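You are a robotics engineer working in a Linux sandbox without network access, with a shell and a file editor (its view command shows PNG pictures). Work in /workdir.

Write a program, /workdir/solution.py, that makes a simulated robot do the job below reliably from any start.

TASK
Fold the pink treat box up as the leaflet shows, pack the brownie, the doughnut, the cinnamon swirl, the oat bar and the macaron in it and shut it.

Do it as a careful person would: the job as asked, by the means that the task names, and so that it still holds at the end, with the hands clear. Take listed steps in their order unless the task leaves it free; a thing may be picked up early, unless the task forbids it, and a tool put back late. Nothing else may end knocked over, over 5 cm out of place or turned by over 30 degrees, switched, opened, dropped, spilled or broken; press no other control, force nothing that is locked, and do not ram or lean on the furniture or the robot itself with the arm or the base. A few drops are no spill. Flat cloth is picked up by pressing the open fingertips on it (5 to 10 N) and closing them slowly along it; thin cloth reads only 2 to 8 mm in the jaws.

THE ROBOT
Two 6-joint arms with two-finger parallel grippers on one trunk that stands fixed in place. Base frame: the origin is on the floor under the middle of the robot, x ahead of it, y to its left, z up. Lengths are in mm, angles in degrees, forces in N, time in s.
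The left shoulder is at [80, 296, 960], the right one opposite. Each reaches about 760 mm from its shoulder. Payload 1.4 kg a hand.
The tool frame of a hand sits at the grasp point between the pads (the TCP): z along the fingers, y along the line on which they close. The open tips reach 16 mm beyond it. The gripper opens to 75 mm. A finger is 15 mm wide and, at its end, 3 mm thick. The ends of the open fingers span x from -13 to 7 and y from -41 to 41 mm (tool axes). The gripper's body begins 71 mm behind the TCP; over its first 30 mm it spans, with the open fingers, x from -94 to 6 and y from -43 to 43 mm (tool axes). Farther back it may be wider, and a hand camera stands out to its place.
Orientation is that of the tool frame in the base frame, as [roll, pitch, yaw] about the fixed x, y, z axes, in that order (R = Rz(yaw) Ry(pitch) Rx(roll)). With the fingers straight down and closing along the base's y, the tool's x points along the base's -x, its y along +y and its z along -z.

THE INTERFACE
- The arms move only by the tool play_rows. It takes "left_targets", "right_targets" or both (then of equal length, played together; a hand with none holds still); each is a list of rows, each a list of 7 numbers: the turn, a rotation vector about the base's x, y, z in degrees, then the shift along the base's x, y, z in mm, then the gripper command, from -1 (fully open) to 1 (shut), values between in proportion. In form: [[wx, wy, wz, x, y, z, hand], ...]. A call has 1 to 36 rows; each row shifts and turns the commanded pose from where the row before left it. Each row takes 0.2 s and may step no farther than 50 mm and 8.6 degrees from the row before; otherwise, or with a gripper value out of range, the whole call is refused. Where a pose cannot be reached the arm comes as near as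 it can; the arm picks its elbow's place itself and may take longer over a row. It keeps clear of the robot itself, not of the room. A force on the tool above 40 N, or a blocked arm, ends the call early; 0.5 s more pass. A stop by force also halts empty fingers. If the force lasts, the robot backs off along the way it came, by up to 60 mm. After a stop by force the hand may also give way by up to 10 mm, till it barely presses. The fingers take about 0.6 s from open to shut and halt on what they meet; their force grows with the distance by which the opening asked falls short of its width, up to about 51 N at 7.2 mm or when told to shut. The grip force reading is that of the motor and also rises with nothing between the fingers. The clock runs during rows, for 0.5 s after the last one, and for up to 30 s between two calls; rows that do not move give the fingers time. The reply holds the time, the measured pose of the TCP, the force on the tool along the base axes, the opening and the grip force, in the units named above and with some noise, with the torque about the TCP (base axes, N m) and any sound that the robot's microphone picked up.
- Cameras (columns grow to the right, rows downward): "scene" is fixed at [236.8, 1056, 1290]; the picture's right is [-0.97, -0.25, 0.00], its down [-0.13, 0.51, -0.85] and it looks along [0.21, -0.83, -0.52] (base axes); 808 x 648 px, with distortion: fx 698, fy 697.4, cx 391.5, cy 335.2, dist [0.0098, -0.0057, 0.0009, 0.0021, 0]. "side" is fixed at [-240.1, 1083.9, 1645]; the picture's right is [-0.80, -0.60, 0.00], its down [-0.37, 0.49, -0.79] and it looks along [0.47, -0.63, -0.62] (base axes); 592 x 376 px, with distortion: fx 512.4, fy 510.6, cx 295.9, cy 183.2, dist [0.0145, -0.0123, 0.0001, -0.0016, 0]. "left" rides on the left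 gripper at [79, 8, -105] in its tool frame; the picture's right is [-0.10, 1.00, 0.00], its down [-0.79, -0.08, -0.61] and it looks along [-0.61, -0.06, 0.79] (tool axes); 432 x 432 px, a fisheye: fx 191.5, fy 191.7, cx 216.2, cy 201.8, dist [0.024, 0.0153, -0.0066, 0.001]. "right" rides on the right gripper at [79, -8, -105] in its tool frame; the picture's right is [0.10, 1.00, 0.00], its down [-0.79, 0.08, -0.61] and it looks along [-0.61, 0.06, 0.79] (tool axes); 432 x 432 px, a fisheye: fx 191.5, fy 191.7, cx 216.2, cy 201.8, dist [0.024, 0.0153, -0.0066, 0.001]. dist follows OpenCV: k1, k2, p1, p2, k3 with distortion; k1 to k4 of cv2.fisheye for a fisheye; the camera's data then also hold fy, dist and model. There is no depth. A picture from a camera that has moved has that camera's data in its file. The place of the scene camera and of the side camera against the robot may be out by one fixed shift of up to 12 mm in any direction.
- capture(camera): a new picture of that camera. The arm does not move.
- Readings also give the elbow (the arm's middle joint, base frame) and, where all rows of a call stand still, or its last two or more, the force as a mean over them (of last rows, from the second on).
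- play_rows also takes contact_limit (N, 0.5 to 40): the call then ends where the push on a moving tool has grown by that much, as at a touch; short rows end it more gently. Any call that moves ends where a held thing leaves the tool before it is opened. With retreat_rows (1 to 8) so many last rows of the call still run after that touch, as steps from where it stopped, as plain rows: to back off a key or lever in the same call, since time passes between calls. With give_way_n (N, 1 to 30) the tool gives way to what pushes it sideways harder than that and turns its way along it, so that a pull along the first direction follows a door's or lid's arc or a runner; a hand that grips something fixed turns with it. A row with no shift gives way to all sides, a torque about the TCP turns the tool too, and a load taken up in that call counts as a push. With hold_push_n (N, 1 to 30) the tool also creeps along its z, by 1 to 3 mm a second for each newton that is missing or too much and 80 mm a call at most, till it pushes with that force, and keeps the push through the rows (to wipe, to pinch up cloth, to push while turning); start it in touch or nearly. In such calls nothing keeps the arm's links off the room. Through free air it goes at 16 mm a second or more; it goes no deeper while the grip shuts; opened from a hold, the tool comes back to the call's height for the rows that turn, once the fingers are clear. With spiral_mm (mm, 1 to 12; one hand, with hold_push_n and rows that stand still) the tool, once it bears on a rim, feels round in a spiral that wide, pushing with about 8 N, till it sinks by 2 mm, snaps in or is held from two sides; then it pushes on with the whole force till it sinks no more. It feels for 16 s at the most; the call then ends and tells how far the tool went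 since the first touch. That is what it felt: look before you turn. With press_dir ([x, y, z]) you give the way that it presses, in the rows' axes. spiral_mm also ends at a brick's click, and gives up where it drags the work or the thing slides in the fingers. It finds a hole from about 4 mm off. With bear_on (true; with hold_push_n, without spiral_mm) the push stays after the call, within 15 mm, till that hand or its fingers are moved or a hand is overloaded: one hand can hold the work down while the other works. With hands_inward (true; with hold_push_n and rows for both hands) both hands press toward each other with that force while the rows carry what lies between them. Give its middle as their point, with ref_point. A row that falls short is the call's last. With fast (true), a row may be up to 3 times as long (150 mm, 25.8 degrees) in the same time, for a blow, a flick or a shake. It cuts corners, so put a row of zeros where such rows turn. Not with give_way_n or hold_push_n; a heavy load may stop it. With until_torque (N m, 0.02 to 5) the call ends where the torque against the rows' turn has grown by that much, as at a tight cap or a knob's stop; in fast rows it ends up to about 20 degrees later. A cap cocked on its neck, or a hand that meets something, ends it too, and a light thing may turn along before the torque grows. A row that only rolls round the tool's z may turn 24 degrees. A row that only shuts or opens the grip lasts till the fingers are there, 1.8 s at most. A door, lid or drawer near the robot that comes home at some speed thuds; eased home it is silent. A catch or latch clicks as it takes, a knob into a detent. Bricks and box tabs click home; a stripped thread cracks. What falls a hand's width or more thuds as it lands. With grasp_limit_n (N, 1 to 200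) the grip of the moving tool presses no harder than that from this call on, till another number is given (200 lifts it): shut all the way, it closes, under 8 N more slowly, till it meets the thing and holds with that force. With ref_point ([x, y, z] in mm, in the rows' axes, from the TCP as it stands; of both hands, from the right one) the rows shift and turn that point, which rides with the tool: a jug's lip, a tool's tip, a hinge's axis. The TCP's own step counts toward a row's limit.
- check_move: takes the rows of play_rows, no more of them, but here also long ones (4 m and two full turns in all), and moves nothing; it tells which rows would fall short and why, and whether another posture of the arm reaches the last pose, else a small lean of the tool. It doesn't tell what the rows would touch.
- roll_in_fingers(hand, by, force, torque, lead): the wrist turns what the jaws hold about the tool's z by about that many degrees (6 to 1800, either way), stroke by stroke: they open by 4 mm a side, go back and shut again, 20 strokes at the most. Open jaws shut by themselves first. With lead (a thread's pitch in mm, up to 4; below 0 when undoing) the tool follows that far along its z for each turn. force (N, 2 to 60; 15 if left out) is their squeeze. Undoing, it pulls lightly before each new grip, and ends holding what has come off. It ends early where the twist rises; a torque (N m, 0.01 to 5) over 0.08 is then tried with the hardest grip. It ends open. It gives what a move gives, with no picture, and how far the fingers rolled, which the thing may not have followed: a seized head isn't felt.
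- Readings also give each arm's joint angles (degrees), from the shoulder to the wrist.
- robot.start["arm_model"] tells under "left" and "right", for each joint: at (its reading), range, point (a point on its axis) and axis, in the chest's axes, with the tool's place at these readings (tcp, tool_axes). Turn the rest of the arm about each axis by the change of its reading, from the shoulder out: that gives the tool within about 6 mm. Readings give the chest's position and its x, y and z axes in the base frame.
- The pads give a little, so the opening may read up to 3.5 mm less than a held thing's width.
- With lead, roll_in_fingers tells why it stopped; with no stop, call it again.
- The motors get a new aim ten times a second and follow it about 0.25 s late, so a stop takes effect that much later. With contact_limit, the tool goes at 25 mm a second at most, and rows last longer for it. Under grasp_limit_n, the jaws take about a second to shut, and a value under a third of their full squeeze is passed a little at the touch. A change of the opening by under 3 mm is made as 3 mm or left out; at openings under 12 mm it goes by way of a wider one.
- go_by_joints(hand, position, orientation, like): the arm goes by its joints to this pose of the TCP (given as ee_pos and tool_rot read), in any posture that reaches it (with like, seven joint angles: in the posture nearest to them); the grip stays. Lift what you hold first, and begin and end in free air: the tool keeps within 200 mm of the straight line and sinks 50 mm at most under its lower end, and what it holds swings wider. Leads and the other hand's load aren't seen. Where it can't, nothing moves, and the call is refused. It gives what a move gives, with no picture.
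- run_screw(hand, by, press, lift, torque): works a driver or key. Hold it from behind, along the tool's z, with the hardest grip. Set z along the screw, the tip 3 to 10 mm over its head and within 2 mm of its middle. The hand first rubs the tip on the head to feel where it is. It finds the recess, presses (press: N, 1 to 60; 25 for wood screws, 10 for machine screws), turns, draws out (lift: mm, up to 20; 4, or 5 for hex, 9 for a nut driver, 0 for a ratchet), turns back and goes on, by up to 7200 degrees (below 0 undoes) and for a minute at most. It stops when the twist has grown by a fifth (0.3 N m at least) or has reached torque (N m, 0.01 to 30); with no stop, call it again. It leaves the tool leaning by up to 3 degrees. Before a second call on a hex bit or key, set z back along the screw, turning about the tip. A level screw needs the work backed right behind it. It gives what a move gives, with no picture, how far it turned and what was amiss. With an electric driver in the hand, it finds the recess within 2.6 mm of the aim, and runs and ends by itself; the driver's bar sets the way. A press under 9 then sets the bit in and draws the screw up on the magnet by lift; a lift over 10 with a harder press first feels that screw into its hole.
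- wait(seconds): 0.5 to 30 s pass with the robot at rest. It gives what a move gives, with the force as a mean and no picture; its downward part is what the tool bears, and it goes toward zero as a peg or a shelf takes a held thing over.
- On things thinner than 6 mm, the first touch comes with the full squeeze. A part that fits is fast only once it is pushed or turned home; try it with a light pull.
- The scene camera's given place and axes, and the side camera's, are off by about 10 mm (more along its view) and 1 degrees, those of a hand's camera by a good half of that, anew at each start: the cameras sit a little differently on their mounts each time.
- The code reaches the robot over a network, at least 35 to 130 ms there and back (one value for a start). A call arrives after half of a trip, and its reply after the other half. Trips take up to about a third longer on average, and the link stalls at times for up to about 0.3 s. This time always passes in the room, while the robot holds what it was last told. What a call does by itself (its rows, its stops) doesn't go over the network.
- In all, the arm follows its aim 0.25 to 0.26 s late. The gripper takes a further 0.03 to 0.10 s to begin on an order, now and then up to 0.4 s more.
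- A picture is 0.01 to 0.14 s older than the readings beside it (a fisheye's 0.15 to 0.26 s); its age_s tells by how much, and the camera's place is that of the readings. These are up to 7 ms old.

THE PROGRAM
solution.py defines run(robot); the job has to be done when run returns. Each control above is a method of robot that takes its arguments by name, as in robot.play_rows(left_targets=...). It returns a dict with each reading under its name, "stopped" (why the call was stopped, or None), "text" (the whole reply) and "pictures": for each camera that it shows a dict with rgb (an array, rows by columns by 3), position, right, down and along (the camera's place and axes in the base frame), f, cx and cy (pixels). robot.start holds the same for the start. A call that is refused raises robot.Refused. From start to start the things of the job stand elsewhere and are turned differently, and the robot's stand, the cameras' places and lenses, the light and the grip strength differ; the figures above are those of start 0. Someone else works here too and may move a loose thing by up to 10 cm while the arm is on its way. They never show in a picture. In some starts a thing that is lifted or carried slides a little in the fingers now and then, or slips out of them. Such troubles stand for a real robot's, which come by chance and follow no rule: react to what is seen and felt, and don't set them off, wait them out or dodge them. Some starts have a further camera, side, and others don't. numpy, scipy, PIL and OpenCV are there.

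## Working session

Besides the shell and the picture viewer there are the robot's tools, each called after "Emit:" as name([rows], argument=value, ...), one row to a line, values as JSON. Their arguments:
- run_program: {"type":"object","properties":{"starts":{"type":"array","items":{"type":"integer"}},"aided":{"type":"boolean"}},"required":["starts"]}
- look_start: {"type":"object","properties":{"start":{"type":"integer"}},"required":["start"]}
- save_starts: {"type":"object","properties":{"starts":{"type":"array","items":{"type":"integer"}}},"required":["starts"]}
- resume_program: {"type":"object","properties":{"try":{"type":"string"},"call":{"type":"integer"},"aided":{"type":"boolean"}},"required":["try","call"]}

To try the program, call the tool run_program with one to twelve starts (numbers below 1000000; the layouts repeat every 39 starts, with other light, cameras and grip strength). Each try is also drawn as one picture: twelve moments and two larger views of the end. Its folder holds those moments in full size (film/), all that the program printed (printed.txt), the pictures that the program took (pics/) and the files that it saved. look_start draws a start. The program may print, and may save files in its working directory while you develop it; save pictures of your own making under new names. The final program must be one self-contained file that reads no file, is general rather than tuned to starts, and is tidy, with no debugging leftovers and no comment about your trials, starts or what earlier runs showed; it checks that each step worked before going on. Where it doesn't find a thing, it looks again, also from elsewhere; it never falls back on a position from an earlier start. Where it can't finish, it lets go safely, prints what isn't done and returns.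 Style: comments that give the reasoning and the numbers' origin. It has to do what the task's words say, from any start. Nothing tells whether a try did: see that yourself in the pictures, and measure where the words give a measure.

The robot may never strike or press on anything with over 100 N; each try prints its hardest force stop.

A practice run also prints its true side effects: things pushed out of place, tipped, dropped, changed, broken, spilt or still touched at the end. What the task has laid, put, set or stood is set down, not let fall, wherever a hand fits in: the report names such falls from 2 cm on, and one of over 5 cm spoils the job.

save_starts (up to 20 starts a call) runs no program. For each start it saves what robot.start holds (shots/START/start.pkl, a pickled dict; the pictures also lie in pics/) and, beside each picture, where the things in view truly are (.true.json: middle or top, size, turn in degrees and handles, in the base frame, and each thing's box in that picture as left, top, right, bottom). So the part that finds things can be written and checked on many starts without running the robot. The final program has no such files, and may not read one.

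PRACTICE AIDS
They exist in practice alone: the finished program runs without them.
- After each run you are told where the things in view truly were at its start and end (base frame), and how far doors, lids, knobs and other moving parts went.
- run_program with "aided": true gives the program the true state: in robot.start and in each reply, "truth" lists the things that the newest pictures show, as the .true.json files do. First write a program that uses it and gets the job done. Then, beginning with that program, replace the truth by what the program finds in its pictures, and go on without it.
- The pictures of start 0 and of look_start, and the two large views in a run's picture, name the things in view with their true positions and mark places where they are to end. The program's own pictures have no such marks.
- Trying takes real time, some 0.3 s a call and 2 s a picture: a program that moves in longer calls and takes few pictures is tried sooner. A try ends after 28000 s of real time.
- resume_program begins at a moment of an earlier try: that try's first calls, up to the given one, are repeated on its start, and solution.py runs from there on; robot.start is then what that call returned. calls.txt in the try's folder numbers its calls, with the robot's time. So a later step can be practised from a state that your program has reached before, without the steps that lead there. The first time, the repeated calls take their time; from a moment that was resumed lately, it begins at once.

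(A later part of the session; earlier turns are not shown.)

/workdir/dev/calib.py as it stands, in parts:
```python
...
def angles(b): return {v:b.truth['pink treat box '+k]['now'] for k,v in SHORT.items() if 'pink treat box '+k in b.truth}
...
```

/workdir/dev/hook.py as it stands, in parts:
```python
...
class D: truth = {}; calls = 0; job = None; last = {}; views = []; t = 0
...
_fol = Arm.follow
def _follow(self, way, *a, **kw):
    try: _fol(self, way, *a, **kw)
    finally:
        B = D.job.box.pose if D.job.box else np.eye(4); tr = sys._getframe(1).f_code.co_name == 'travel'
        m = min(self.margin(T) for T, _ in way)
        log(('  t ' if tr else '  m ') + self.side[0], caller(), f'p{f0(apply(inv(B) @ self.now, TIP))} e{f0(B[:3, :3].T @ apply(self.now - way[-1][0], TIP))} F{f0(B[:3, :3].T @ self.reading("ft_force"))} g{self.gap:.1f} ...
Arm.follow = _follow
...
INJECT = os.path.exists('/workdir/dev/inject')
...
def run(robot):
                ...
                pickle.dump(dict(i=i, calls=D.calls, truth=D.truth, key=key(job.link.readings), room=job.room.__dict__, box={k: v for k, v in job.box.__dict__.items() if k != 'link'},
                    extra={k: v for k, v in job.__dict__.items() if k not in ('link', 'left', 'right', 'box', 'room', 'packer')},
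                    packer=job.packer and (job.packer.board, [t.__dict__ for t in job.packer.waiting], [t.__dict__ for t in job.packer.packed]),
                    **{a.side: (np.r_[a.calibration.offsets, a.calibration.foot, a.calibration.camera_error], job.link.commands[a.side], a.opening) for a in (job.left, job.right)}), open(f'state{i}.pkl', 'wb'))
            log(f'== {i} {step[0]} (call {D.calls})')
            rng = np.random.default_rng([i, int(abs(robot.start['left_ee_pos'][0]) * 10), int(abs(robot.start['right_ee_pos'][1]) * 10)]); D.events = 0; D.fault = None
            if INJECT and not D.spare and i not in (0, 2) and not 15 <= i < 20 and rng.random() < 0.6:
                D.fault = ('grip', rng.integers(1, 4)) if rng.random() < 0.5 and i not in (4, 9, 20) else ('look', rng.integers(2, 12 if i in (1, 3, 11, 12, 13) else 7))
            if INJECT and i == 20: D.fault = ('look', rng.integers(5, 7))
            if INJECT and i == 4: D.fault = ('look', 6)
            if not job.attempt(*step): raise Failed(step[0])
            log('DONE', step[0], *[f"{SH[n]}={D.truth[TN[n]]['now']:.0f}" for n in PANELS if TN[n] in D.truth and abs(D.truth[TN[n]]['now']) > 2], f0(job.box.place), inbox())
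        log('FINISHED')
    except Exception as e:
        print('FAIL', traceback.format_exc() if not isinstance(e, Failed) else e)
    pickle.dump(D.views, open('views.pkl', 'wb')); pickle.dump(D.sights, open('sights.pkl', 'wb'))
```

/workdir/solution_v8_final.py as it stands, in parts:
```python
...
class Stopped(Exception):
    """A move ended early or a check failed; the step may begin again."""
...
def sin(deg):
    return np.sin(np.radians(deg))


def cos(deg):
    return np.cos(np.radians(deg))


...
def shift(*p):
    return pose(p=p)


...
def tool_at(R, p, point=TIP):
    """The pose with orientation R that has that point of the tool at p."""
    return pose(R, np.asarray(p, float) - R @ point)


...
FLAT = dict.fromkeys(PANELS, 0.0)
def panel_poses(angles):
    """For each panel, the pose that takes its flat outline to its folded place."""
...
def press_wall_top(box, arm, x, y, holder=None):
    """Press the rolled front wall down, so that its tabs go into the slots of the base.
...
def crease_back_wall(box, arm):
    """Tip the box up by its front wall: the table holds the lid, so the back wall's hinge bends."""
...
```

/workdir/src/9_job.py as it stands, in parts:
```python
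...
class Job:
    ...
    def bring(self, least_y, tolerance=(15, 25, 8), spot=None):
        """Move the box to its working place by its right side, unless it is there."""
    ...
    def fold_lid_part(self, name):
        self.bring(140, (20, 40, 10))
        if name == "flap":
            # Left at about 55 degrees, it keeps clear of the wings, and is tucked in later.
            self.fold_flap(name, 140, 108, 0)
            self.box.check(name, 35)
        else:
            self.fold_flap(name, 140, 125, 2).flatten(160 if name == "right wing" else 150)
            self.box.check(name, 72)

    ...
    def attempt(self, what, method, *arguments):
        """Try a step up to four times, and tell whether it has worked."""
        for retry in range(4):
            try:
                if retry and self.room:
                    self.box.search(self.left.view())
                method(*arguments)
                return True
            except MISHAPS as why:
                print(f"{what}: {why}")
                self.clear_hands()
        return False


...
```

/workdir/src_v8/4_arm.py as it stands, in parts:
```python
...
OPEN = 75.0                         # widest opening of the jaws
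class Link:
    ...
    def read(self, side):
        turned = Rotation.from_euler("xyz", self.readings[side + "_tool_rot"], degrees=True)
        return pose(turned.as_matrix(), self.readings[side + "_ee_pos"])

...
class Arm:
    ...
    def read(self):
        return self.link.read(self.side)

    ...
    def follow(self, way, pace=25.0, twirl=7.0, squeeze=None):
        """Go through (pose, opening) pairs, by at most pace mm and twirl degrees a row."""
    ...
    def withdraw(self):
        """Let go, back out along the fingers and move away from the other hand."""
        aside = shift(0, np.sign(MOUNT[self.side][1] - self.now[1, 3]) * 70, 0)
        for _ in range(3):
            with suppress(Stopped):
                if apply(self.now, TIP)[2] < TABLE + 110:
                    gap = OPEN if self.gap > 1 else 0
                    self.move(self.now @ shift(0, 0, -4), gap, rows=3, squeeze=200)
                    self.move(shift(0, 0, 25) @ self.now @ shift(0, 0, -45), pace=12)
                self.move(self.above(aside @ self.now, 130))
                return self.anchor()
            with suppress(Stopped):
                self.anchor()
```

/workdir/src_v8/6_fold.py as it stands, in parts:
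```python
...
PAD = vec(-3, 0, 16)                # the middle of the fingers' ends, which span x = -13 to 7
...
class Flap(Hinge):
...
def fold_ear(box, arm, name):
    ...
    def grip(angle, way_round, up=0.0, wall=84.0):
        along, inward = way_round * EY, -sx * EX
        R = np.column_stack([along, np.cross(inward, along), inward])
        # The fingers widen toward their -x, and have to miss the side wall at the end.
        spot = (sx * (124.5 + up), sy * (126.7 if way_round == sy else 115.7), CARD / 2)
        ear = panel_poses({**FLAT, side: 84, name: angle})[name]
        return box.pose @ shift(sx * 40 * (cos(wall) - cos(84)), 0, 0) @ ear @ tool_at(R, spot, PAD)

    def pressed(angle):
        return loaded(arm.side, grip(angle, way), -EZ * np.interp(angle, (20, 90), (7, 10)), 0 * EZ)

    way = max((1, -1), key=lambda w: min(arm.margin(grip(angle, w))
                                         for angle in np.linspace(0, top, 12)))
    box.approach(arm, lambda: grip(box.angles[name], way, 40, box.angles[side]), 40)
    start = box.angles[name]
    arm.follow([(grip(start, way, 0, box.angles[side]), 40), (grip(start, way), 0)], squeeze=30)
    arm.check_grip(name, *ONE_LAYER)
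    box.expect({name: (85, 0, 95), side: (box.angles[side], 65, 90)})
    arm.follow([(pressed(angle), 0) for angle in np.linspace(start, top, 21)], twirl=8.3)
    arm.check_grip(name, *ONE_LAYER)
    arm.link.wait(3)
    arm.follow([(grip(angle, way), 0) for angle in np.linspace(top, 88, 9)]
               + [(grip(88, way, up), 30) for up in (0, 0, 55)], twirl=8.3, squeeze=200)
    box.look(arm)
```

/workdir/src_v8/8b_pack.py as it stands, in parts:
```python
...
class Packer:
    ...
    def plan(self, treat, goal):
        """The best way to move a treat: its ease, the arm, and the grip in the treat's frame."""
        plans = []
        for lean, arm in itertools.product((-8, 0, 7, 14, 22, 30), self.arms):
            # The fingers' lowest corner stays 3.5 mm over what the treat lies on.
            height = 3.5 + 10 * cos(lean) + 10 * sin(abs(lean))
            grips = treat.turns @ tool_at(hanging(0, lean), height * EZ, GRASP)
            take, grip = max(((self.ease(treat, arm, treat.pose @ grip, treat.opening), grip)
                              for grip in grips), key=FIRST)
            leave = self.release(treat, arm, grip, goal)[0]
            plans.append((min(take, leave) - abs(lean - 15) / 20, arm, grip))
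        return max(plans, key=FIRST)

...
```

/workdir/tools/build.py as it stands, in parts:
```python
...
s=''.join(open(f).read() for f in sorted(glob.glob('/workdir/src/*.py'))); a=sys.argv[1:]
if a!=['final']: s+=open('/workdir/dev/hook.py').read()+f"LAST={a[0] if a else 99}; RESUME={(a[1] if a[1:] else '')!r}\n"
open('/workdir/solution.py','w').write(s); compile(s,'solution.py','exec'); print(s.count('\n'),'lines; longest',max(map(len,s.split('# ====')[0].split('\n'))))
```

```bash
cd /workdir; cp -r src src_v9; python3 - <<'E'
import re
def sub(f,a,b):
    s=open(f).read(); assert s.count(a)==1,(f,a); open(f,'w').write(s.replace(a,b))
sub('src/9_job.py','''        self.bring(140, (20, 40, 10))
        crease_back_wall(self.box, self.left)
        press_wall_top(self.box, self.left, 0, -76)   # each grip on it eases the tabs out a little
''','''        self.bring(140, (20, 40, 10))
        # The tabs click 8 degrees short of home, and a grip on their wall eases them out by 4 to 7.
        press_wall_top(self.box, self.left, 0, -76)
        crease_back_wall(self.box, self.left)
        press_wall_top(self.box, self.left, 0, -76)
''')
sub('src/9_job.py','''Try a step up to four times, and tell whether it has worked."""
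        for retry in range(4):''','''Try a step up to six times, and tell whether it has worked."""
        for retry in range(6):''')
sub('src/6_fold.py','''        ear = panel_poses({**FLAT, side: 84, name: angle})[name]
        return box.pose @ shift(sx * 40 * (cos(wall) - cos(84)), 0, 0) @ ear @ tool_at(R, spot, PAD)
''','''        # Shutting on an unbent ear rights a leaning side wall; a bent one is taken as it stands.
        held = 84 + (wall - 84) * sin(angle)
        ear = panel_poses({**FLAT, side: held, name: angle})[name] @ tool_at(R, spot, PAD)
        return box.pose @ shift(sx * 40 * (cos(wall) - cos(held)), 0, 0) @ ear
''')
sub('src/6_fold.py','''    start = box.angles[name]
    arm.follow([(grip(start''','''    start = box.angles[name]
    if start > 75:                                  # an earlier go was stopped only at its end
        return
    arm.follow([(grip(start''')
sub('src/4_arm.py','''                    gap = OPEN if self.gap > 1 else 0
''','''                    gap = min(OPEN, self.gap + 25) if self.gap > 1 else 0   # wider, they bend walls
''')
sub('src/8b_pack.py','''        for lean, arm in itertools.product((-8, 0, 7, 14, 22, 30), self.arms):
''','''        # The steepest lean grips highest, so it is given up for a treat that keeps slipping.
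        leans = (-8, 0, 7, 14, 22) + (30,) * (self.lost.count(treat) < 2)
        for lean, arm in itertools.product(leans, self.arms):
''')
sub('dev/hook.py','''def _follow(self, way, *a, **kw):
    try: _fol(self, way, *a, **kw)
''','''def _follow(self, way, *a, **kw):
    try:
        if D.fault and D.fault[0] == 'swing' and sys._getframe(1).f_code.co_name == 'fold_ear' and len(way) == 21:
            way = way[:D.fault[1]]; D.fault = None; _fol(self, way, *a, **kw); raise Stopped(f'TEST swing {len(way)}')
        _fol(self, way, *a, **kw)
''')
sub('dev/hook.py','''            if INJECT and i == 20:''','''            if INJECT and 5 <= i <= 8 and not D.fault: D.fault = ('swing', rng.integers(8, 21))
            if INJECT and i == 20:''')
E
python3 tools/build.py 99
```

```text
2291 lines; longest 103
```

Emit:
run_program(starts=[22,27,15,20,9,13], aided=true)

```text
start 22: the program ran to its end; ended at 1755 s after 1076 calls; force stops 0; side effects: none; picture: runs/127_start22/film.png
truly, at the start (base frame, mm): pink treat box middle [447.0, 167.0, 741.0], turned -4.0 degrees; brownie middle [363.0, -135.0, 766.0], turned -83.0 degrees; pink treat box inside top [447.0, 169.0, 743.0], turned -4.0 degrees; doughnut middle [447.0, -130.0, 763.0], turned -87.0 degrees; cinnamon swirl middle [532.0, -125.0, 763.0], turned -47.0 degrees; oat bar middle [392.0, -237.0, 763.0], turned 0.0 degrees; macaron middle [511.0, -230.0, 764.0], turned -87.0 degrees; pink treat box left front ear middle [317.0, 70.0, 741.0], turned to -0.0 degrees (shut 90.0, open 0.0); serving board middle [449.0, -185.0, 746.0], turned -87.0 degrees; pink treat box left side middle [324.0, 175.0, 741.0], turned to 0.0 degrees (shut 90.0, open 0.0); pink treat box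 wall top middle [438.0, 31.0, 741.0], turned to -0.0 degrees (shut 90.0, open 0.0); pink treat box front wall middle [440.0, 61.0, 741.0], turned to -0.0 degrees (shut 90.0, open 0.0); pink treat box inner wall middle [436.0, 2.0, 741.0], turned to -0.0 degrees (shut 90.0, open 0.0); pink treat box left back ear middle [331.0, 280.0, 741.0], turned to 0.0 degrees (shut 90.0, open 0.0); pink treat box back wall middle [454.0, 272.0, 741.0], turned to -0.0 degrees (shut 90.0, open 0.0); pink treat box right front ear middle [563.0, 54.0, 741.0], turned to -0.0 degrees (shut 90.0, open 0.0)
truly, at the end (base frame, mm): pink treat box middle [411.0, 89.0, 741.0], turned -1.0 degrees; brownie middle [367.0, 71.0, 757.0], turned -1.0 degrees; pink treat box inside top [411.0, 91.0, 743.0], turned -1.0 degrees; doughnut middle [365.0, 132.0, 754.0], turned -85.0 degrees; cinnamon swirl middle [471.0, 130.0, 754.0], turned -33.0 degrees; oat bar middle [452.0, 65.0, 754.0], turned -2.0 degrees; macaron middle [411.0, 137.0, 755.0], turned -13.0 degrees; serving board middle [449.0, -185.0, 746.0], turned -87.0 degrees; pink treat box left back ear middle [346.0, 166.0, 768.0], turned to 89.8 degrees (shut 90.0, open 0.0); pink treat box back wall middle [413.0, 169.0, 768.0], turned to 87.9 degrees (shut 90.0, open 0.0); pink treat box left lid wing middle [321.0, 95.0, 773.0], turned to 95.2 degrees (shut 90.0, open 0.0); pink treat box lid middle [412.0, 96.0, 793.0], turned to 93.3 degrees (shut 90.0, open 0.0); pink treat box left side middle [315.0, 91.0, 768.0], turned to 89.5 degrees (shut 90.0, open 0.0); pink treat box right lid wing middle [500.0, 91.0, 773.0], turned to 98.6 degrees (shut 90.0, open 0.0); pink treat box right side middle [508.0, 87.0, 768.0],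 turned to 89.5 degrees (shut 90.0, open 0.0)
truly, parts that move: pink treat box left front ear turns from 90 (shut) to 0 (open) degrees: -0 at the start, -0.8 to 153.9 on the way, 89.6 at the end; pink treat box left side turns from 90 (shut) to 0 (open) degrees: 0 at the start, 0 to 134.9 on the way, 89.5 at the end; pink treat box wall top turns from 90 (shut) to 0 (open) degrees: -0 at the start, -0.1 to 91.4 on the way, 88 at the end; pink treat box front wall turns from 90 (shut) to 0 (open) degrees: -0 at the start, -0.1 to 90.7 on the way, 89.5 at the end; pink treat box inner wall turns from 90 (shut) to 0 (open) degrees: -0 at the start, -0 to 125 on the way, 91.2 at the end; pink treat box left back ear turns from 90 (shut) to 0 (open) degrees: 0 at the start, -0.8 to 153.7 on the way, 89.8 at the end; pink treat box back wall turns from 90 (shut) to 0 (open) degrees: -0 at the start, -0.9 to 90.5 on the way, 87.9 at the end; pink treat box right front ear turns from 90 (shut) to 0 (open) degrees: -0 at the start, -1 to 154 on the way, 89.6 at the end
fold the right side: TEST look draw_near+20
lift the inner wall's edge: TEST look lift+14
fold the right front ear: TEST grip fold_ear+25
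fold the left front ear: TEST grip fold_ear+28
fold the left back ear: TEST grip fold_ear+25
fold the right back ear: TEST grip fold_ear+25
raise the front wall: TEST look raise_front_wall+5
lock the front wall: TEST grip bring+20
fold the lid's flap: TEST grip overfold+5
fold the lid's right wing: TEST missed pinch
fold the lid's right wing: TEST look bring+18
fold the lid's left wing: TEST look bring+23
shut the lid: TEST look tuck+13

start 27: the program ran to its end; ended at 1190 s after 711 calls; force stops 0; side effects: none; picture: runs/127_start27/film.png
truly, at the start (base frame, mm): pink treat box middle [365.0, 169.0, 741.0], turned -7.0 degrees; brownie middle [251.0, -78.0, 766.0], turned -93.0 degrees; pink treat box inside top [365.0, 171.0, 743.0], turned -7.0 degrees; doughnut middle [335.0, -88.0, 763.0], turned -97.0 degrees; cinnamon swirl middle [420.0, -98.0, 763.0], turned -57.0 degrees; oat bar middle [262.0, -183.0, 763.0], turned -10.0 degrees; macaron middle [381.0, -197.0, 764.0], turned -97.0 degrees; serving board middle [327.0, -142.0, 746.0], turned -97.0 degrees; pink treat box front wall middle [352.0, 64.0, 741.0], turned to -0.0 degrees (shut 90.0, open 0.0); pink treat box wall top middle [349.0, 34.0, 741.0], turned to -0.0 degrees (shut 90.0, open 0.0); pink treat box left front ear middle [230.0, 79.0, 741.0], turned to -0.0 degrees (shut 90.0, open 0.0); pink treat box inner wall middle [345.0, 5.0, 741.0], turned to -0.0 degrees (shut 90.0, open 0.0); pink treat box left side middle [243.0, 183.0, 741.0], turned to 0.0 degrees (shut 90.0, open 0.0); pink treat box right front ear middle [475.0, 50.0, 741.0], turned to -0.0 degrees (shut 90.0, open 0.0); pink treat box right side middle [487.0, 154.0, 741.0],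 turned to 0.0 degrees (shut 90.0, open 0.0); pink treat box back wall middle [377.0, 274.0, 741.0], turned to -0.0 degrees (shut 90.0, open 0.0)
truly, at the end (base frame, mm): pink treat box middle [390.0, 156.0, 742.0], turned -1.0 degrees; brownie middle [251.0, -78.0, 766.0], turned -93.0 degrees; pink treat box inside top [390.0, 157.0, 743.0], turned -1.0 degrees; doughnut middle [335.0, -88.0, 763.0], turned -97.0 degrees; cinnamon swirl middle [420.0, -98.0, 763.0], turned -57.0 degrees; oat bar middle [262.0, -183.0, 763.0], turned -10.0 degrees; macaron middle [381.0, -197.0, 764.0], turned -97.0 degrees; pink treat box lid flap middle [395.0, 458.0, 742.0], turned to 0.0 degrees (shut 90.0, open 0.0); pink treat box left lid wing middle [281.0, 367.0, 742.0], turned to 0.4 degrees (shut 90.0, open 0.0); pink treat box lid middle [393.0, 362.0, 741.0], turned to 0.0 degrees (shut 90.0, open 0.0); pink treat box left back ear middle [318.0, 236.0, 773.0], turned to 83.4 degrees (shut 90.0, open 0.0); pink treat box back wall middle [391.0, 261.0, 741.0], turned to -0.0 degrees (shut 90.0, open 0.0); pink treat box right lid wing middle [505.0, 363.0, 742.0], turned to 0.6 degrees (shut 90.0, open 0.0); pink treat box right back ear middle [464.0, 236.0, 772.0], turned to 78.0 degrees (shut 90.0, open 0.0); serving board middle [327.0, -142.0, 746.0], turned -97.0 degrees; pink treat box left side middle [288.0, 157.0, 768.0], turned to 79.1 degrees (shut 90.0, open 0.0)
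truly, parts that move: pink treat box front wall turns from 90 (shut) to 0 (open) degrees: -0 at the start, -0.1 to 98.5 on the way, 56.1 at the end; pink treat box wall top turns from 90 (shut) to 0 (open) degrees: -0 at the start, -5.6 to 13.4 on the way, 0.9 at the end; pink treat box left front ear turns from 90 (shut) to 0 (open) degrees: -0 at the start, -0.2 to 128.1 on the way, 80.5 at the end; pink treat box inner wall turns from 90 (shut) to 0 (open) degrees: -0 at the start, -0 to 92.5 on the way, 51 at the end; pink treat box left side turns from 90 (shut) to 0 (open) degrees: 0 at the start, 0 to 134.1 on the way, 79.1 at the end; pink treat box right front ear turns from 90 (shut) to 0 (open) degrees: -0 at the start, -1.1 to 153.7 on the way, 89 at the end; pink treat box right side turns from 90 (shut) to 0 (open) degrees: 0 at the start, 0 to 135.1 on the way, 86 at the end; pink treat box back wall turns from 90 (shut) to 0 (open) degrees: -0 at the start, -0.9 to 0.4 on the way, -0 at the end
fold the right side: TEST grip overfold+5
lift the inner wall's edge: TEST look lift+14
fold the left front ear: TEST swing 13
fold the left back ear: TEST grip fold_ear+28
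fold the right back ear: TEST swing 13
lock the front wall: TEST look roll_inner_wall+11
lock the front wall: the inner wall does not go down
lock the front wall: the double wall is not between the fingers
lock the front wall: the inner wall does not go down
lock the front wall: the double wall is not between the fingers
lock the front wall: the inner wall does not go down
FAIL lock the front wall

start 15: the program ran to its end; ended at 1756 s after 1111 calls; force stops 0; side effects: none; picture: runs/127_start15/film.png
truly, at the start (base frame, mm): pink treat box middle [401.0, 345.0, 741.0], turned 36.0 degrees; brownie middle [370.0, -119.0, 766.0], turned 13.0 degrees; pink treat box inside top [400.0, 346.0, 743.0], turned 36.0 degrees; doughnut middle [357.0, -35.0, 763.0], turned 9.0 degrees; cinnamon swirl middle [343.0, 49.0, 763.0], turned 49.0 degrees; oat bar middle [468.0, -80.0, 763.0], turned 96.0 degrees; macaron middle [449.0, 39.0, 764.0], turned 9.0 degrees; pink treat box left side middle [302.0, 272.0, 741.0], turned to 0.0 degrees (shut 90.0, open 0.0); pink treat box left back ear middle [240.0, 356.0, 741.0], turned to 0.0 degrees (shut 90.0, open 0.0); pink treat box left front ear middle [364.0, 187.0, 741.0], turned to -0.0 degrees (shut 90.0, open 0.0); pink treat box back wall middle [338.0, 430.0, 741.0], turned to -0.0 degrees (shut 90.0, open 0.0); pink treat box front wall middle [464.0, 260.0, 741.0], turned to -0.0 degrees (shut 90.0, open 0.0); pink treat box left lid wing middle [186.0, 447.0, 741.0], turned to 0.0 degrees (shut 90.0, open 0.0); pink treat box wall top middle [482.0, 235.0, 741.0], turned to -0.0 degrees (shut 90.0, open 0.0); pink treat box inner wall middle [499.0, 212.0, 741.0], turned to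 -0.0 degrees (shut 90.0, open 0.0); pink treat box lid middle [279.0, 511.0, 741.0], turned to -0.0 degrees (shut 90.0, open 0.0)
truly, at the end (base frame, mm): pink treat box middle [376.0, 201.0, 741.0], turned -1.0 degrees; brownie middle [330.0, 186.0, 757.0], turned -91.0 degrees; pink treat box inside top [376.0, 202.0, 743.0], turned -1.0 degrees; doughnut middle [327.0, 238.0, 754.0], turned -126.0 degrees; oat bar middle [405.0, 179.0, 754.0], turned 179.0 degrees; pink treat box left back ear middle [309.0, 278.0, 768.0], turned to 89.6 degrees (shut 90.0, open 0.0); pink treat box back wall middle [377.0, 281.0, 768.0], turned to 87.7 degrees (shut 90.0, open 0.0); pink treat box lid middle [376.0, 208.0, 794.0], turned to 92.7 degrees (shut 90.0, open 0.0); pink treat box left lid wing middle [285.0, 206.0, 774.0], turned to 93.7 degrees (shut 90.0, open 0.0); pink treat box left side middle [279.0, 202.0, 768.0], turned to 89.3 degrees (shut 90.0, open 0.0); pink treat box right side middle [472.0, 199.0, 768.0], turned to 89.7 degrees (shut 90.0, open 0.0); pink treat box wall top middle [374.0, 125.0, 795.0], turned to 87.7 degrees (shut 90.0, open 0.0); pink treat box lid flap middle [374.0, 133.0, 771.0], turned to 87.0 degrees (shut 90.0, open 0.0); pink treat box left front ear middle [307.0, 126.0, 768.0], turned to 89.6 degrees (shut 90.0, open 0.0); pink treat box inner wall middle [374.0, 128.0, 769.0], turned to 91.5 degrees (shut 90.0, open 0.0); pink treat box front wall middle [374.0, 121.0, 768.0], turned to 89.5 degrees (shut 90.0, open 0.0)
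truly, parts that move: pink treat box left side turns from 90 (shut) to 0 (open) degrees: 0 at the start, 0 to 134.8 on the way, 89.3 at the end; pink treat box left back ear turns from 90 (shut) to 0 (open) degrees: 0 at the start, -0.8 to 152.8 on the way, 89.6 at the end; pink treat box left front ear turns from 90 (shut) to 0 (open) degrees: -0 at the start, -0.8 to 130.5 on the way, 89.6 at the end; pink treat box back wall turns from 90 (shut) to 0 (open) degrees: -0 at the start, -1.4 to 90.5 on the way, 87.7 at the end; pink treat box front wall turns from 90 (shut) to 0 (open) degrees: -0 at the start, -0.1 to 93.2 on the way, 89.5 at the end; pink treat box left lid wing turns from 90 (shut) to 0 (open) degrees: 0 at the start, 0 to 159 on the way, 93.7 at the end; pink treat box wall top turns from 90 (shut) to 0 (open) degrees: -0 at the start, -0.1 to 89.2 on the way, 87.7 at the end; pink treat box inner wall turns from 90 (shut) to 0 (open) degrees: -0 at the start, -0 to 123.9 on the way, 91.5 at the end
fold the right side: TEST grip pinch+20
lift the inner wall's edge: TEST look lift+14
fold the right front ear: TEST swing 19
fold the left front ear: TEST swing 15
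fold the left back ear: TEST grip fold_ear+25
fold the right back ear: TEST swing 9
lock the front wall: TEST grip roll_inner_wall+44
fold the lid's flap: TEST look pinch+6
fold the lid's right wing: TEST missed pinch
fold the lid's right wing: TEST grip bring+20
raise the back wall: TEST look press_wall_top+13
shut the lid: TEST look tuck+13

start 20: the program ran to its end; ended at 529 s after 373 calls; force stops 0; side effects: none; picture: runs/127_start20/film.png
truly, at the start (base frame, mm): pink treat box middle [465.0, 209.0, 741.0], turned -27.0 degrees; brownie middle [418.0, -86.0, 766.0], turned -80.0 degrees; pink treat box inside top [466.0, 210.0, 743.0], turned -27.0 degrees; doughnut middle [502.0, -76.0, 763.0], turned -84.0 degrees; cinnamon swirl middle [587.0, -67.0, 763.0], turned -44.0 degrees; oat bar middle [453.0, -186.0, 763.0], turned 3.0 degrees; macaron middle [572.0, -172.0, 764.0], turned -84.0 degrees; pink treat box left front ear middle [308.0, 171.0, 741.0], turned to -0.0 degrees (shut 90.0, open 0.0); pink treat box wall top middle [403.0, 88.0, 741.0], turned to -0.0 degrees (shut 90.0, open 0.0); pink treat box inner wall middle [390.0, 62.0, 741.0], turned to -0.0 degrees (shut 90.0, open 0.0); pink treat box front wall middle [417.0, 115.0, 741.0], turned to -0.0 degrees (shut 90.0, open 0.0); pink treat box left side middle [356.0, 265.0, 741.0], turned to 0.0 degrees (shut 90.0, open 0.0); serving board middle [507.0, -131.0, 746.0], turned -84.0 degrees; pink treat box right front ear middle [527.0, 59.0, 741.0], turned to -0.0 degrees (shut 90.0, open 0.0); pink treat box left back ear middle [404.0, 358.0, 741.0], turned to 0.0 degrees (shut 90.0, open 0.0); pink treat box right side middle [575.0, 152.0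, 741.0], turned to 0.0 degrees (shut 90.0, open 0.0)
truly, at the end (base frame, mm): pink treat box middle [408.0, 225.0, 742.0], turned 0.0 degrees; brownie middle [418.0, -86.0, 766.0], turned -80.0 degrees; pink treat box inside top [408.0, 226.0, 743.0], turned 0.0 degrees; doughnut middle [502.0, -76.0, 763.0], turned -84.0 degrees; cinnamon swirl middle [587.0, -67.0, 763.0], turned -44.0 degrees; oat bar middle [453.0, -186.0, 763.0], turned 3.0 degrees; macaron middle [572.0, -172.0, 764.0], turned -84.0 degrees; pink treat box left back ear middle [307.0, 331.0, 767.0], turned to -0.7 degrees (shut 90.0, open 0.0); pink treat box left lid wing middle [298.0, 435.0, 742.0], turned to 0.3 degrees (shut 90.0, open 0.0); pink treat box lid middle [410.0, 431.0, 741.0], turned to 0.0 degrees (shut 90.0, open 0.0); pink treat box lid flap middle [411.0, 527.0, 742.0], turned to 0.0 degrees (shut 90.0, open 0.0); pink treat box back wall middle [409.0, 331.0, 742.0], turned to -0.0 degrees (shut 90.0, open 0.0); pink treat box left side middle [307.0, 226.0, 768.0], turned to 78.6 degrees (shut 90.0, open 0.0); pink treat box right back ear middle [513.0, 329.0, 767.0], turned to -0.7 degrees (shut 90.0, open 0.0); pink treat box right lid wing middle [522.0, 433.0, 742.0], turned to 0.5 degrees (shut 90.0, open 0.0); pink treat box right side middle [511.0, 224.0, 767.0], turned to 75.6 degrees (shut 90.0, open 0.0)
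truly, parts that move: pink treat box left front ear turns from 90 (shut) to 0 (open) degrees: -0 at the start, -0.7 to -0 on the way, -0.7 at the end; pink treat box wall top turns from 90 (shut) to 0 (open) degrees: -0 at the start, -0.1 to 10.9 on the way, -0.1 at the end; pink treat box inner wall turns from 90 (shut) to 0 (open) degrees: -0 at the start, -0 to 51.9 on the way, 21.8 at the end; pink treat box front wall turns from 90 (shut) to 0 (open) degrees: -0 at the start, -0.1 to 1 on the way, 0.7 at the end; pink treat box left side turns from 90 (shut) to 0 (open) degrees: 0 at the start, 0 to 134.8 on the way, 78.6 at the end; pink treat box right front ear turns from 90 (shut) to 0 (open) degrees: -0 at the start, -0.7 to 91.2 on the way, 46.5 at the end; pink treat box left back ear turns from 90 (shut) to 0 (open) degrees: 0 at the start, -0.7 to 0.6 on the way, -0.7 at the end; pink treat box right side turns from 90 (shut) to 0 (open) degrees: 0 at the start, 0 to 134.7 on the way, 75.6 at the end
fold the right side: TEST look draw_near+29
fold the left side: TEST look stroke+7
lift the inner wall's edge: TEST look lift+14
fold the right front ear: TEST swing 13
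fold the right front ear: the box is out of reach
fold the right front ear: the box is out of reach
fold the right front ear: the box is out of reach
fold the right front ear: the box is out of reach
fold the right front ear: the box is out of reach
FAIL fold the right front ear

start 9: the program ran to its end; ended at 2513 s after 1609 calls; force stops 0; side effects: cinnamon swirl was dropped, not set down; cinnamon swirl was let fall 8 cm into its place; picture: runs/127_start9/film.png
truly, at the start (base frame, mm): pink treat box middle [522.0, 224.0, 741.0], turned -35.0 degrees; brownie middle [401.0, -80.0, 766.0], turned -85.0 degrees; pink treat box inside top [523.0, 225.0, 743.0], turned -35.0 degrees; doughnut middle [486.0, -79.0, 763.0], turned -89.0 degrees; cinnamon swirl middle [571.0, -78.0, 763.0], turned -49.0 degrees; oat bar middle [426.0, -183.0, 763.0], turned -2.0 degrees; macaron middle [546.0, -181.0, 764.0], turned -89.0 degrees; pink treat box left front ear middle [361.0, 207.0, 741.0], turned to -0.0 degrees (shut 90.0, open 0.0); pink treat box inner wall middle [428.0, 88.0, 741.0], turned to -0.0 degrees (shut 90.0, open 0.0); pink treat box wall top middle [445.0, 112.0, 741.0], turned to -0.0 degrees (shut 90.0, open 0.0); pink treat box front wall middle [462.0, 136.0, 741.0], turned to -0.0 degrees (shut 90.0, open 0.0); pink treat box left side middle [420.0, 293.0, 741.0], turned to 0.0 degrees (shut 90.0, open 0.0); pink treat box right front ear middle [563.0, 67.0, 741.0], turned to -0.0 degrees (shut 90.0, open 0.0); serving board middle [485.0, -134.0, 746.0], turned -89.0 degrees; pink treat box left back ear middle [480.0, 380.0, 741.0], turned to 0.0 degrees (shut 90.0, open 0.0); pink treat box right side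 middle [623.0, 154.0, 741.0], turned to 0.0 degrees (shut 90.0, open 0.0)
truly, at the end (base frame, mm): pink treat box middle [412.0, 107.0, 741.0], turned 0.0 degrees; brownie middle [364.0, 86.0, 770.0], turned -88.0 degrees; pink treat box inside top [412.0, 109.0, 743.0], turned 0.0 degrees; doughnut middle [449.0, 143.0, 754.0], turned -12.0 degrees; cinnamon swirl middle [452.0, 76.0, 754.0], turned -167.0 degrees; oat bar middle [415.0, 89.0, 771.0], turned 2.0 degrees; macaron middle [404.0, 155.0, 755.0], turned -10.0 degrees; pink treat box lid flap middle [411.0, 383.0, 820.0], turned to 48.3 degrees (shut 90.0, open 0.0); pink treat box left lid wing middle [323.0, 303.0, 790.0], turned to 99.1 degrees (shut 90.0, open 0.0); pink treat box lid middle [412.0, 308.0, 770.0], turned to 22.9 degrees (shut 90.0, open 0.0); pink treat box right lid wing middle [501.0, 303.0, 790.0], turned to 98.4 degrees (shut 90.0, open 0.0); pink treat box left back ear middle [340.0, 198.0, 768.0], turned to 59.4 degrees (shut 90.0, open 0.0); pink treat box back wall middle [412.0, 213.0, 741.0], turned to -0.0 degrees (shut 90.0, open 0.0); pink treat box right back ear middle [480.0, 189.0, 768.0], turned to 79.0 degrees (shut 90.0, open 0.0); pink treat box left side middle [315.0, 107.0, 768.0], turned to 89.2 degrees (shut 90.0, open 0.0); serving board middle [485.0, -134.0, 746.0], turned -89.0 degrees
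truly, parts that move: pink treat box left front ear turns from 90 (shut) to 0 (open) degrees: -0 at the start, -1.5 to 125.1 on the way, 89.6 at the end; pink treat box inner wall turns from 90 (shut) to 0 (open) degrees: -0 at the start, -0 to 122.8 on the way, 91.6 at the end; pink treat box wall top turns from 90 (shut) to 0 (open) degrees: -0 at the start, -6.2 to 92.8 on the way, 87.6 at the end; pink treat box front wall turns from 90 (shut) to 0 (open) degrees: -0 at the start, -0.1 to 97.9 on the way, 89.5 at the end; pink treat box left side turns from 90 (shut) to 0 (open) degrees: 0 at the start, 0 to 135.5 on the way, 89.2 at the end; pink treat box right front ear turns from 90 (shut) to 0 (open) degrees: -0 at the start, -0.7 to 151.1 on the way, 89.6 at the end; pink treat box left back ear turns from 90 (shut) to 0 (open) degrees: 0 at the start, -2.6 to 114.1 on the way, 59.4 at the end; pink treat box right side turns from 90 (shut) to 0 (open) degrees: 0 at the start, 0 to 134.6 on the way, 89.4 at the end
fold the left side: TEST grip bring+20
lift the inner wall's edge: TEST look lift+14
fold the right front ear: TEST grip fold_ear+25
fold the left front ear: TEST swing 12
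fold the left back ear: TEST swing 16
fold the right back ear: TEST grip fold_ear+28
raise the front wall: TEST look bring+18
lock the front wall: the inner wall does not go down
lock the front wall: TEST grip bring+20
lock the front wall: left arm: row 6 (row 6: the arm would meet the other arm; short by 4.0 mm and 3.0 degrees)
lock the front wall: the inner wall does not go down
fold the lid's flap: TEST grip overfold+5
fold the lid's right wing: TEST look stroke+7
fold the lid's right wing: TEST missed pinch
fold the lid's left wing: TEST grip overfold+5
raise the back wall: TEST look press_wall_top+13
pack treat 2 of 5: right arm: stopped in row 13 (right hand): the held thing left the tool; the commanded pose is now the measured one
pack treat 5 of 5: the doughnut is not in sight
pack treat 5 of 5: the doughnut is not in sight
pack treat 5 of 5: the doughnut is not in sight
pack treat 5 of 5: the doughnut is not in sight
pack treat 5 of 5: the doughnut is not in sight
pack treat 5 of 5: the doughnut is not in sight
FAIL pack treat 5 of 5

start 13: the program ran to its end; ended at 1582 s after 1037 calls; force stops 0; side effects: none; picture: runs/127_start13/film.png
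truly, at the start (base frame, mm): pink treat box middle [366.0, 211.0, 741.0], turned -17.0 degrees; brownie middle [250.0, -27.0, 766.0], turned -92.0 degrees; pink treat box inside top [366.0, 213.0, 743.0], turned -17.0 degrees; doughnut middle [334.0, -36.0, 763.0], turned -96.0 degrees; cinnamon swirl middle [419.0, -45.0, 763.0], turned -56.0 degrees; oat bar middle [262.0, -132.0, 763.0], turned -9.0 degrees; macaron middle [382.0, -145.0, 764.0], turned -96.0 degrees; pink treat box front wall middle [335.0, 110.0, 741.0], turned to -0.0 degrees (shut 90.0, open 0.0); pink treat box wall top middle [327.0, 82.0, 741.0], turned to -0.0 degrees (shut 90.0, open 0.0); pink treat box inner wall middle [318.0, 53.0, 741.0], turned to -0.0 degrees (shut 90.0, open 0.0); pink treat box left front ear middle [218.0, 146.0, 741.0], turned to -0.0 degrees (shut 90.0, open 0.0); pink treat box left side middle [248.0, 247.0, 741.0], turned to 0.0 degrees (shut 90.0, open 0.0); pink treat box right front ear middle [453.0, 76.0, 741.0], turned to -0.0 degrees (shut 90.0, open 0.0); pink treat box right side middle [484.0, 176.0, 741.0], turned to 0.0 degrees (shut 90.0, open 0.0); pink treat box back wall middle [396.0, 313.0, 741.0], turned to -0.0 degrees (shut 90.0, open 0.0); serving board middle [327.0, -91.0, 746.0], turned -96.0 degrees
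truly, at the end (base frame, mm): pink treat box middle [408.0, 131.0, 741.0], turned -1.0 degrees; brownie middle [362.0, 114.0, 757.0], turned -91.0 degrees; pink treat box inside top [409.0, 132.0, 743.0], turned -1.0 degrees; doughnut middle [354.0, 172.0, 754.0], turned -120.0 degrees; cinnamon swirl middle [460.0, 165.0, 754.0], turned 33.0 degrees; oat bar middle [441.0, 109.0, 754.0], turned 1.0 degrees; macaron middle [400.0, 171.0, 755.0], turned -18.0 degrees; pink treat box lid flap middle [412.0, 369.0, 862.0], turned to 58.4 degrees (shut 90.0, open 0.0); pink treat box left lid wing middle [317.0, 308.0, 808.0], turned to 84.0 degrees (shut 90.0, open 0.0); pink treat box lid middle [411.0, 318.0, 791.0], turned to 41.8 degrees (shut 90.0, open 0.0); pink treat box right lid wing middle [500.0, 306.0, 808.0], turned to 98.6 degrees (shut 90.0, open 0.0); pink treat box left back ear middle [329.0, 232.0, 768.0], turned to 33.4 degrees (shut 90.0, open 0.0); pink treat box back wall middle [410.0, 236.0, 741.0], turned to -0.0 degrees (shut 90.0, open 0.0); pink treat box right back ear middle [477.0, 206.0, 769.0], turned to 87.9 degrees (shut 90.0, open 0.0); pink treat box left side middle [312.0, 132.0, 768.0], turned to 89.1 degrees (shut 90.0, open 0.0); serving board middle [327.0, -91.0, 746.0], turned -96.0 degrees
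truly, parts that move: pink treat box front wall turns from 90 (shut) to 0 (open) degrees: -0 at the start, -0.1 to 90.9 on the way, 89.5 at the end; pink treat box wall top turns from 90 (shut) to 0 (open) degrees: -0 at the start, -0.2 to 91.7 on the way, 87.7 at the end; pink treat box inner wall turns from 90 (shut) to 0 (open) degrees: -0 at the start, -0 to 125.5 on the way, 91.5 at the end; pink treat box left front ear turns from 90 (shut) to 0 (open) degrees: -0 at the start, -0.2 to 154.9 on the way, 89.6 at the end; pink treat box left side turns from 90 (shut) to 0 (open) degrees: 0 at the start, 0 to 132.5 on the way, 89.1 at the end; pink treat box right front ear turns from 90 (shut) to 0 (open) degrees: -0 at the start, -1.6 to 150.5 on the way, 89.6 at the end; pink treat box right side turns from 90 (shut) to 0 (open) degrees: 0 at the start, 0 to 135.6 on the way, 89 at the end; pink treat box back wall turns from 90 (shut) to 0 (open) degrees: -0 at the start, -0.8 to 3.2 on the way, -0 at the end
fold the left side: TEST grip pinch+20
lift the inner wall's edge: TEST look lift+14
fold the right front ear: TEST swing 11
fold the left front ear: TEST look fold_ear+20
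fold the left back ear: TEST swing 10
fold the lid's right wing: TEST missed pinch
fold the lid's right wing: TEST grip bring+20
pack treat 3 of 5: right arm: stopped in row 1 (right hand): the held thing left the tool; the commanded pose is now the measured one
shut the lid: the box does not look as it should
shut the lid: the box does not look as it should
shut the lid: the box does not look as it should
shut the lid: the box does not look as it should
shut the lid: the box does not look as it should
shut the lid: the box does not look as it should
FAIL shut the lid
```

```bash
cd /workdir; tools/lg 127_start13 7; tools/lg 127_start13 14 | grep -v "wall_top+20"; tools/lg 127_start9 7;  tools/lg 127_start20 5; tools/lg 127_start27 6
```

```text
## 127_start13
528 == 7 fold the left back ear (call 359)
533 look l fold_ear+20 #50 d5 n160 a0.99 z0.8 err -10.0,5.4,-0.1
535 look l fold_ear+20 #51 d1 n155 a0.99 z1.4 err -10.5,6.8,-0.1
537 m l fold_ear+24 p-99,113,29 e1,-0,-1 F-1,-0,-0 g10.1/0 | 389,226,0
538 m l fold_ear+25 p-99,113,29 e1,-0,-1 F-1,0,1 g2.2/46 | 388,226,0 LS=84
538 m l fold_ear+25 p-99,113,29 e1,-0,-1 F-1,0,0 g2.4/30 | 388,226,0
541 m l fold_ear+27 p-64,89,32 e1,-1,1 F-0,1,4 g2.4/31 | 385,225,-1 LBE=67
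541 PRINT fold the left back ear: TEST swing 10
556 look l fold_ear+20 #52 d1 n298 a0.99 z0.6 err -9.7,5.7,0.1 LBE=85(33) LS=73(78)
559 look l fold_ear+20 #53 d2 n299 a0.99 z1.8 err -7.3,5.1,0.4 LBE=85(33) LS=75(78)
559 DONE fold the left back ear RS=80 LS=78 LBE=33 RFE=84 LFE=90 IW=23 387,221,-2 
## 127_start13
1117 == 14 raise the back wall (call 731)
1121 look l press_wall_top+13 #116 d5 n120 a0.98 z0.7 err -9.2,1.4,0.4
1123 look l press_wall_top+13 #117 d2 n118 a0.99 z0.5 err -9.6,-0.3,0.2
1127 m l press_wall_top+15 p-2,-72,55 e2,8,13 F-0,-0,20 g0.0/39 | 401,133,0
1138 m l press_wall_top+25 p-1,-72,82 e-1,1,-3 F-0,1,-2 g0.0/39 | 401,133,0
1143 look l crease_back_wall+9 #118 d3 n249 a0.99 z1.3 err -8.0,1.8,0.6
1146 look l crease_back_wall+9 #119 d0 n235 a0.99 z1.1 err -8.3,2.0,0.6
1148 m l crease_back_wall+10 p-57,-75,14 e-2,1,-0 F-1,-1,-0 g8.8/36 | 401,135,0
1149 m l crease_back_wall+11 p-57,-74,14 e-2,1,-0 F0,-0,2 g8.8/36 | 401,135,0
1153 m l crease_back_wall+12 p-54,36,179 e1,-7,27 F-2,-1,27 g22.0/50 | 402,206,3 z850 BW=3
1163 m l crease_back_wall+14 p-57,-77,83 e-2,-1,-2 F-0,0,-1 g34.8/0 | 403,133,1 WT=81 IW=98
1167 look l press_wall_top+13 #120 d2 n118 a0.99 z0.5 err -9.4,0.1,-0.2
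1170 look l press_wall_top+13 #121 d0 n117 a0.99 z0.5 err -9.4,0.3,-0.3
1174 m l press_wall_top+15 p0,-72,56 e4,9,13 F0,-0,22 g0.0/39 | 403,133,1 WT=84
1185 m l press_wall_top+25 p0,-72,83 e0,1,-2 F-0,-0,-1 g0.0/38 | 403,133,1
1185 DONE raise the back wall RS=90 LS=89 RBE=88 LBE=33 RFE=90 LFE=90 FW=90 WT=88 IW=92 BW=3 RW=99 LW=96 FL=44 394,133,1 
## 127_start9
536 == 7 fold the left back ear (call 355)
541 look l fold_ear+20 #50 d5 n154 a0.99 z-2.9 err 18.2,-3.0,2.9
544 look l fold_ear+20 #51 d3 n154 a0.99 z-2.9 err 16.3,-1.2,2.3
546 m l fold_ear+24 p-99,113,29 e0,-0,-0 F-0,-1,0 g11.2/0 | 413,243,-1 LBE=3
547 m l fold_ear+25 p-99,113,29 e-0,0,-0 F0,-0,0 g2.4/34 | 415,243,-1 LS=84 LBE=-3
547 m l fold_ear+25 p-99,113,29 e-0,0,-0 F0,-1,-1 g2.4/32 | 415,243,-1
551 m l fold_ear+27 p-69,62,32 e-2,5,2 F1,1,6 g2.4/32 | 415,242,-1 LBE=114
551 PRINT fold the left back ear: TEST swing 16
566 look l fold_ear+20 #52 d2 n298 a0.99 z-0.3 err 8.6,-0.2,-0.2 LBE=85(60) LS=71(78)
569 look l fold_ear+20 #53 d1 n331 a0.99 z0.0 err 9.9,-0.2,0.0 LBE=85(60) LS=72(78)
569 DONE fold the left back ear RS=79 LS=78 LBE=60 RFE=86 LFE=41 IW=23 428,224,1 
## 127_start20
446 == 5 fold the right front ear (call 304)
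451 look l bring+18 #43 d2 n154 a0.99 z1.7 err 0.2,3.2,0.4 IW=21(22)
454 look l bring+18 #44 d2 n107 a0.99 z1.0 err 0.1,2.0,-0.1 IW=22(22)
456 m l bring+19 p98,1,33 e1,1,1 F-2,1,1 g18.2/0 | 413,191,0
457 m l bring+20 p95,1,32 e-1,1,0 F-4,1,1 g2.2/48 | 414,190,0 RS=89
458 m l bring+20 p96,1,32 e-1,1,-0 F3,-1,0 g2.4/24 | 414,190,0
461 m l carry+4 p90,25,31 e-0,-2,-1 F2,-1,2 g2.4/24 | 408,211,0
463 m l bring+22 p104,-1,71 e-0,-1,-4 F-2,1,-1 g40.4/0 | 408,211,0 RS=79
464 look l bring+23 #45 d4 n88 a0.99 z1.3 err 0.8,3.9,0.4 IW=23(22)
471 look l fold_ear+20 #46 d3 n179 a0.99 z2.0 err -0.8,1.4,0.3 IW=23(22)
474 look l fold_ear+20 #47 d3 n132 a0.98 z2.1 err -1.4,3.2,0.7 IW=23(22)
476 m l fold_ear+24 p99,-130,29 e-0,0,-1 F-1,-0,0 g10.6/0 | 408,211,0
477 m l fold_ear+25 p100,-130,31 e1,-0,1 F5,-1,3 g2.2/29 | 409,212,0 RS=84
477 m l fold_ear+25 p100,-130,31 e0,-0,1 F4,-1,2 g2.4/30 | 409,212,0
481 m l fold_ear+27 p44,-73,32 e-10,1,5 F-1,-0,7 g2.4/29 | 410,213,-1 RS=88 RFE=91
481 PRINT fold the right front ear: TEST swing 13
492 PRINT fold the right front ear: the box is out of reach
500 PRINT fold the right front ear: the box is out of reach
507 PRINT fold the right front ear: the box is out of reach
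515 PRINT fold the right front ear: the box is out of reach
522 PRINT fold the right front ear: the box is out of reach
528 PRINT FAIL fold the right front ear
## 127_start27
429 == 6 fold the left front ear (call 282)
435 look l fold_ear+20 #37 d2 n133 a0.99 z1.3 err -12.9,-0.5,0.6
438 look l fold_ear+20 #38 d1 n127 a0.99 z1.4 err -13.8,-0.6,0.8
440 m l fold_ear+24 p-99,-113,29 e0,0,-0 F1,-1,2 g4.6/1 | 406,199,-1
441 m l fold_ear+25 p-99,-113,29 e0,-0,-1 F-0,-1,0 g2.2/31 | 404,199,-1 LS=84
442 m l fold_ear+25 p-99,-113,29 e0,-0,-1 F-1,-0,2 g2.2/30 | 404,199,-1
445 m l fold_ear+27 p-62,-74,32 e0,-2,2 F3,-1,7 g2.4/31 | 398,206,3 LFE=88
445 PRINT fold the left front ear: TEST swing 13
464 look l bring+18 #39 d1 n126 a0.98 z-0.1 err -9.2,0.7,0.6 LFE=83(47) LS=75(78)
467 look l bring+18 #40 d0 n89 a0.99 z0.8 err -9.0,1.0,0.4 LFE=82(47) LS=77(78)
468 m l bring+19 p95,1,31 e-2,1,-1 F2,-1,-1 g20.0/0 | 403,219,4
469 m l bring+20 p95,1,33 e-1,1,1 F-4,2,-0 g2.2/48 | 403,218,4 RS=90
470 m l bring+20 p96,0,34 e-1,0,2 F-0,-0,-1 g2.4/25 | 404,218,4
474 m l carry+4 p85,-37,33 e-0,0,1 F-3,2,1 g2.4/26 | 396,189,0
475 m l bring+22 p102,-0,74 e-2,-0,-1 F-3,1,-1 g40.5/0 | 396,189,0 RS=80
476 look l bring+23 #41 d1 n91 a0.99 z1.2 err -9.6,0.8,0.4 LFE=79(47) LS=75(78)
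482 look l fold_ear+20 #42 d4 n146 a0.95 z0.3 err -13.3,-0.6,0.2 LFE=79(47) LS=72(78)
485 look l fold_ear+20 #43 d1 n195 a0.96 z-0.2 err -12.5,-0.4,0.4 LFE=79(47) LS=76(78)
485 DONE fold the left front ear RS=80 LS=78 RFE=89 LFE=47 IW=22 384,189,0 
```

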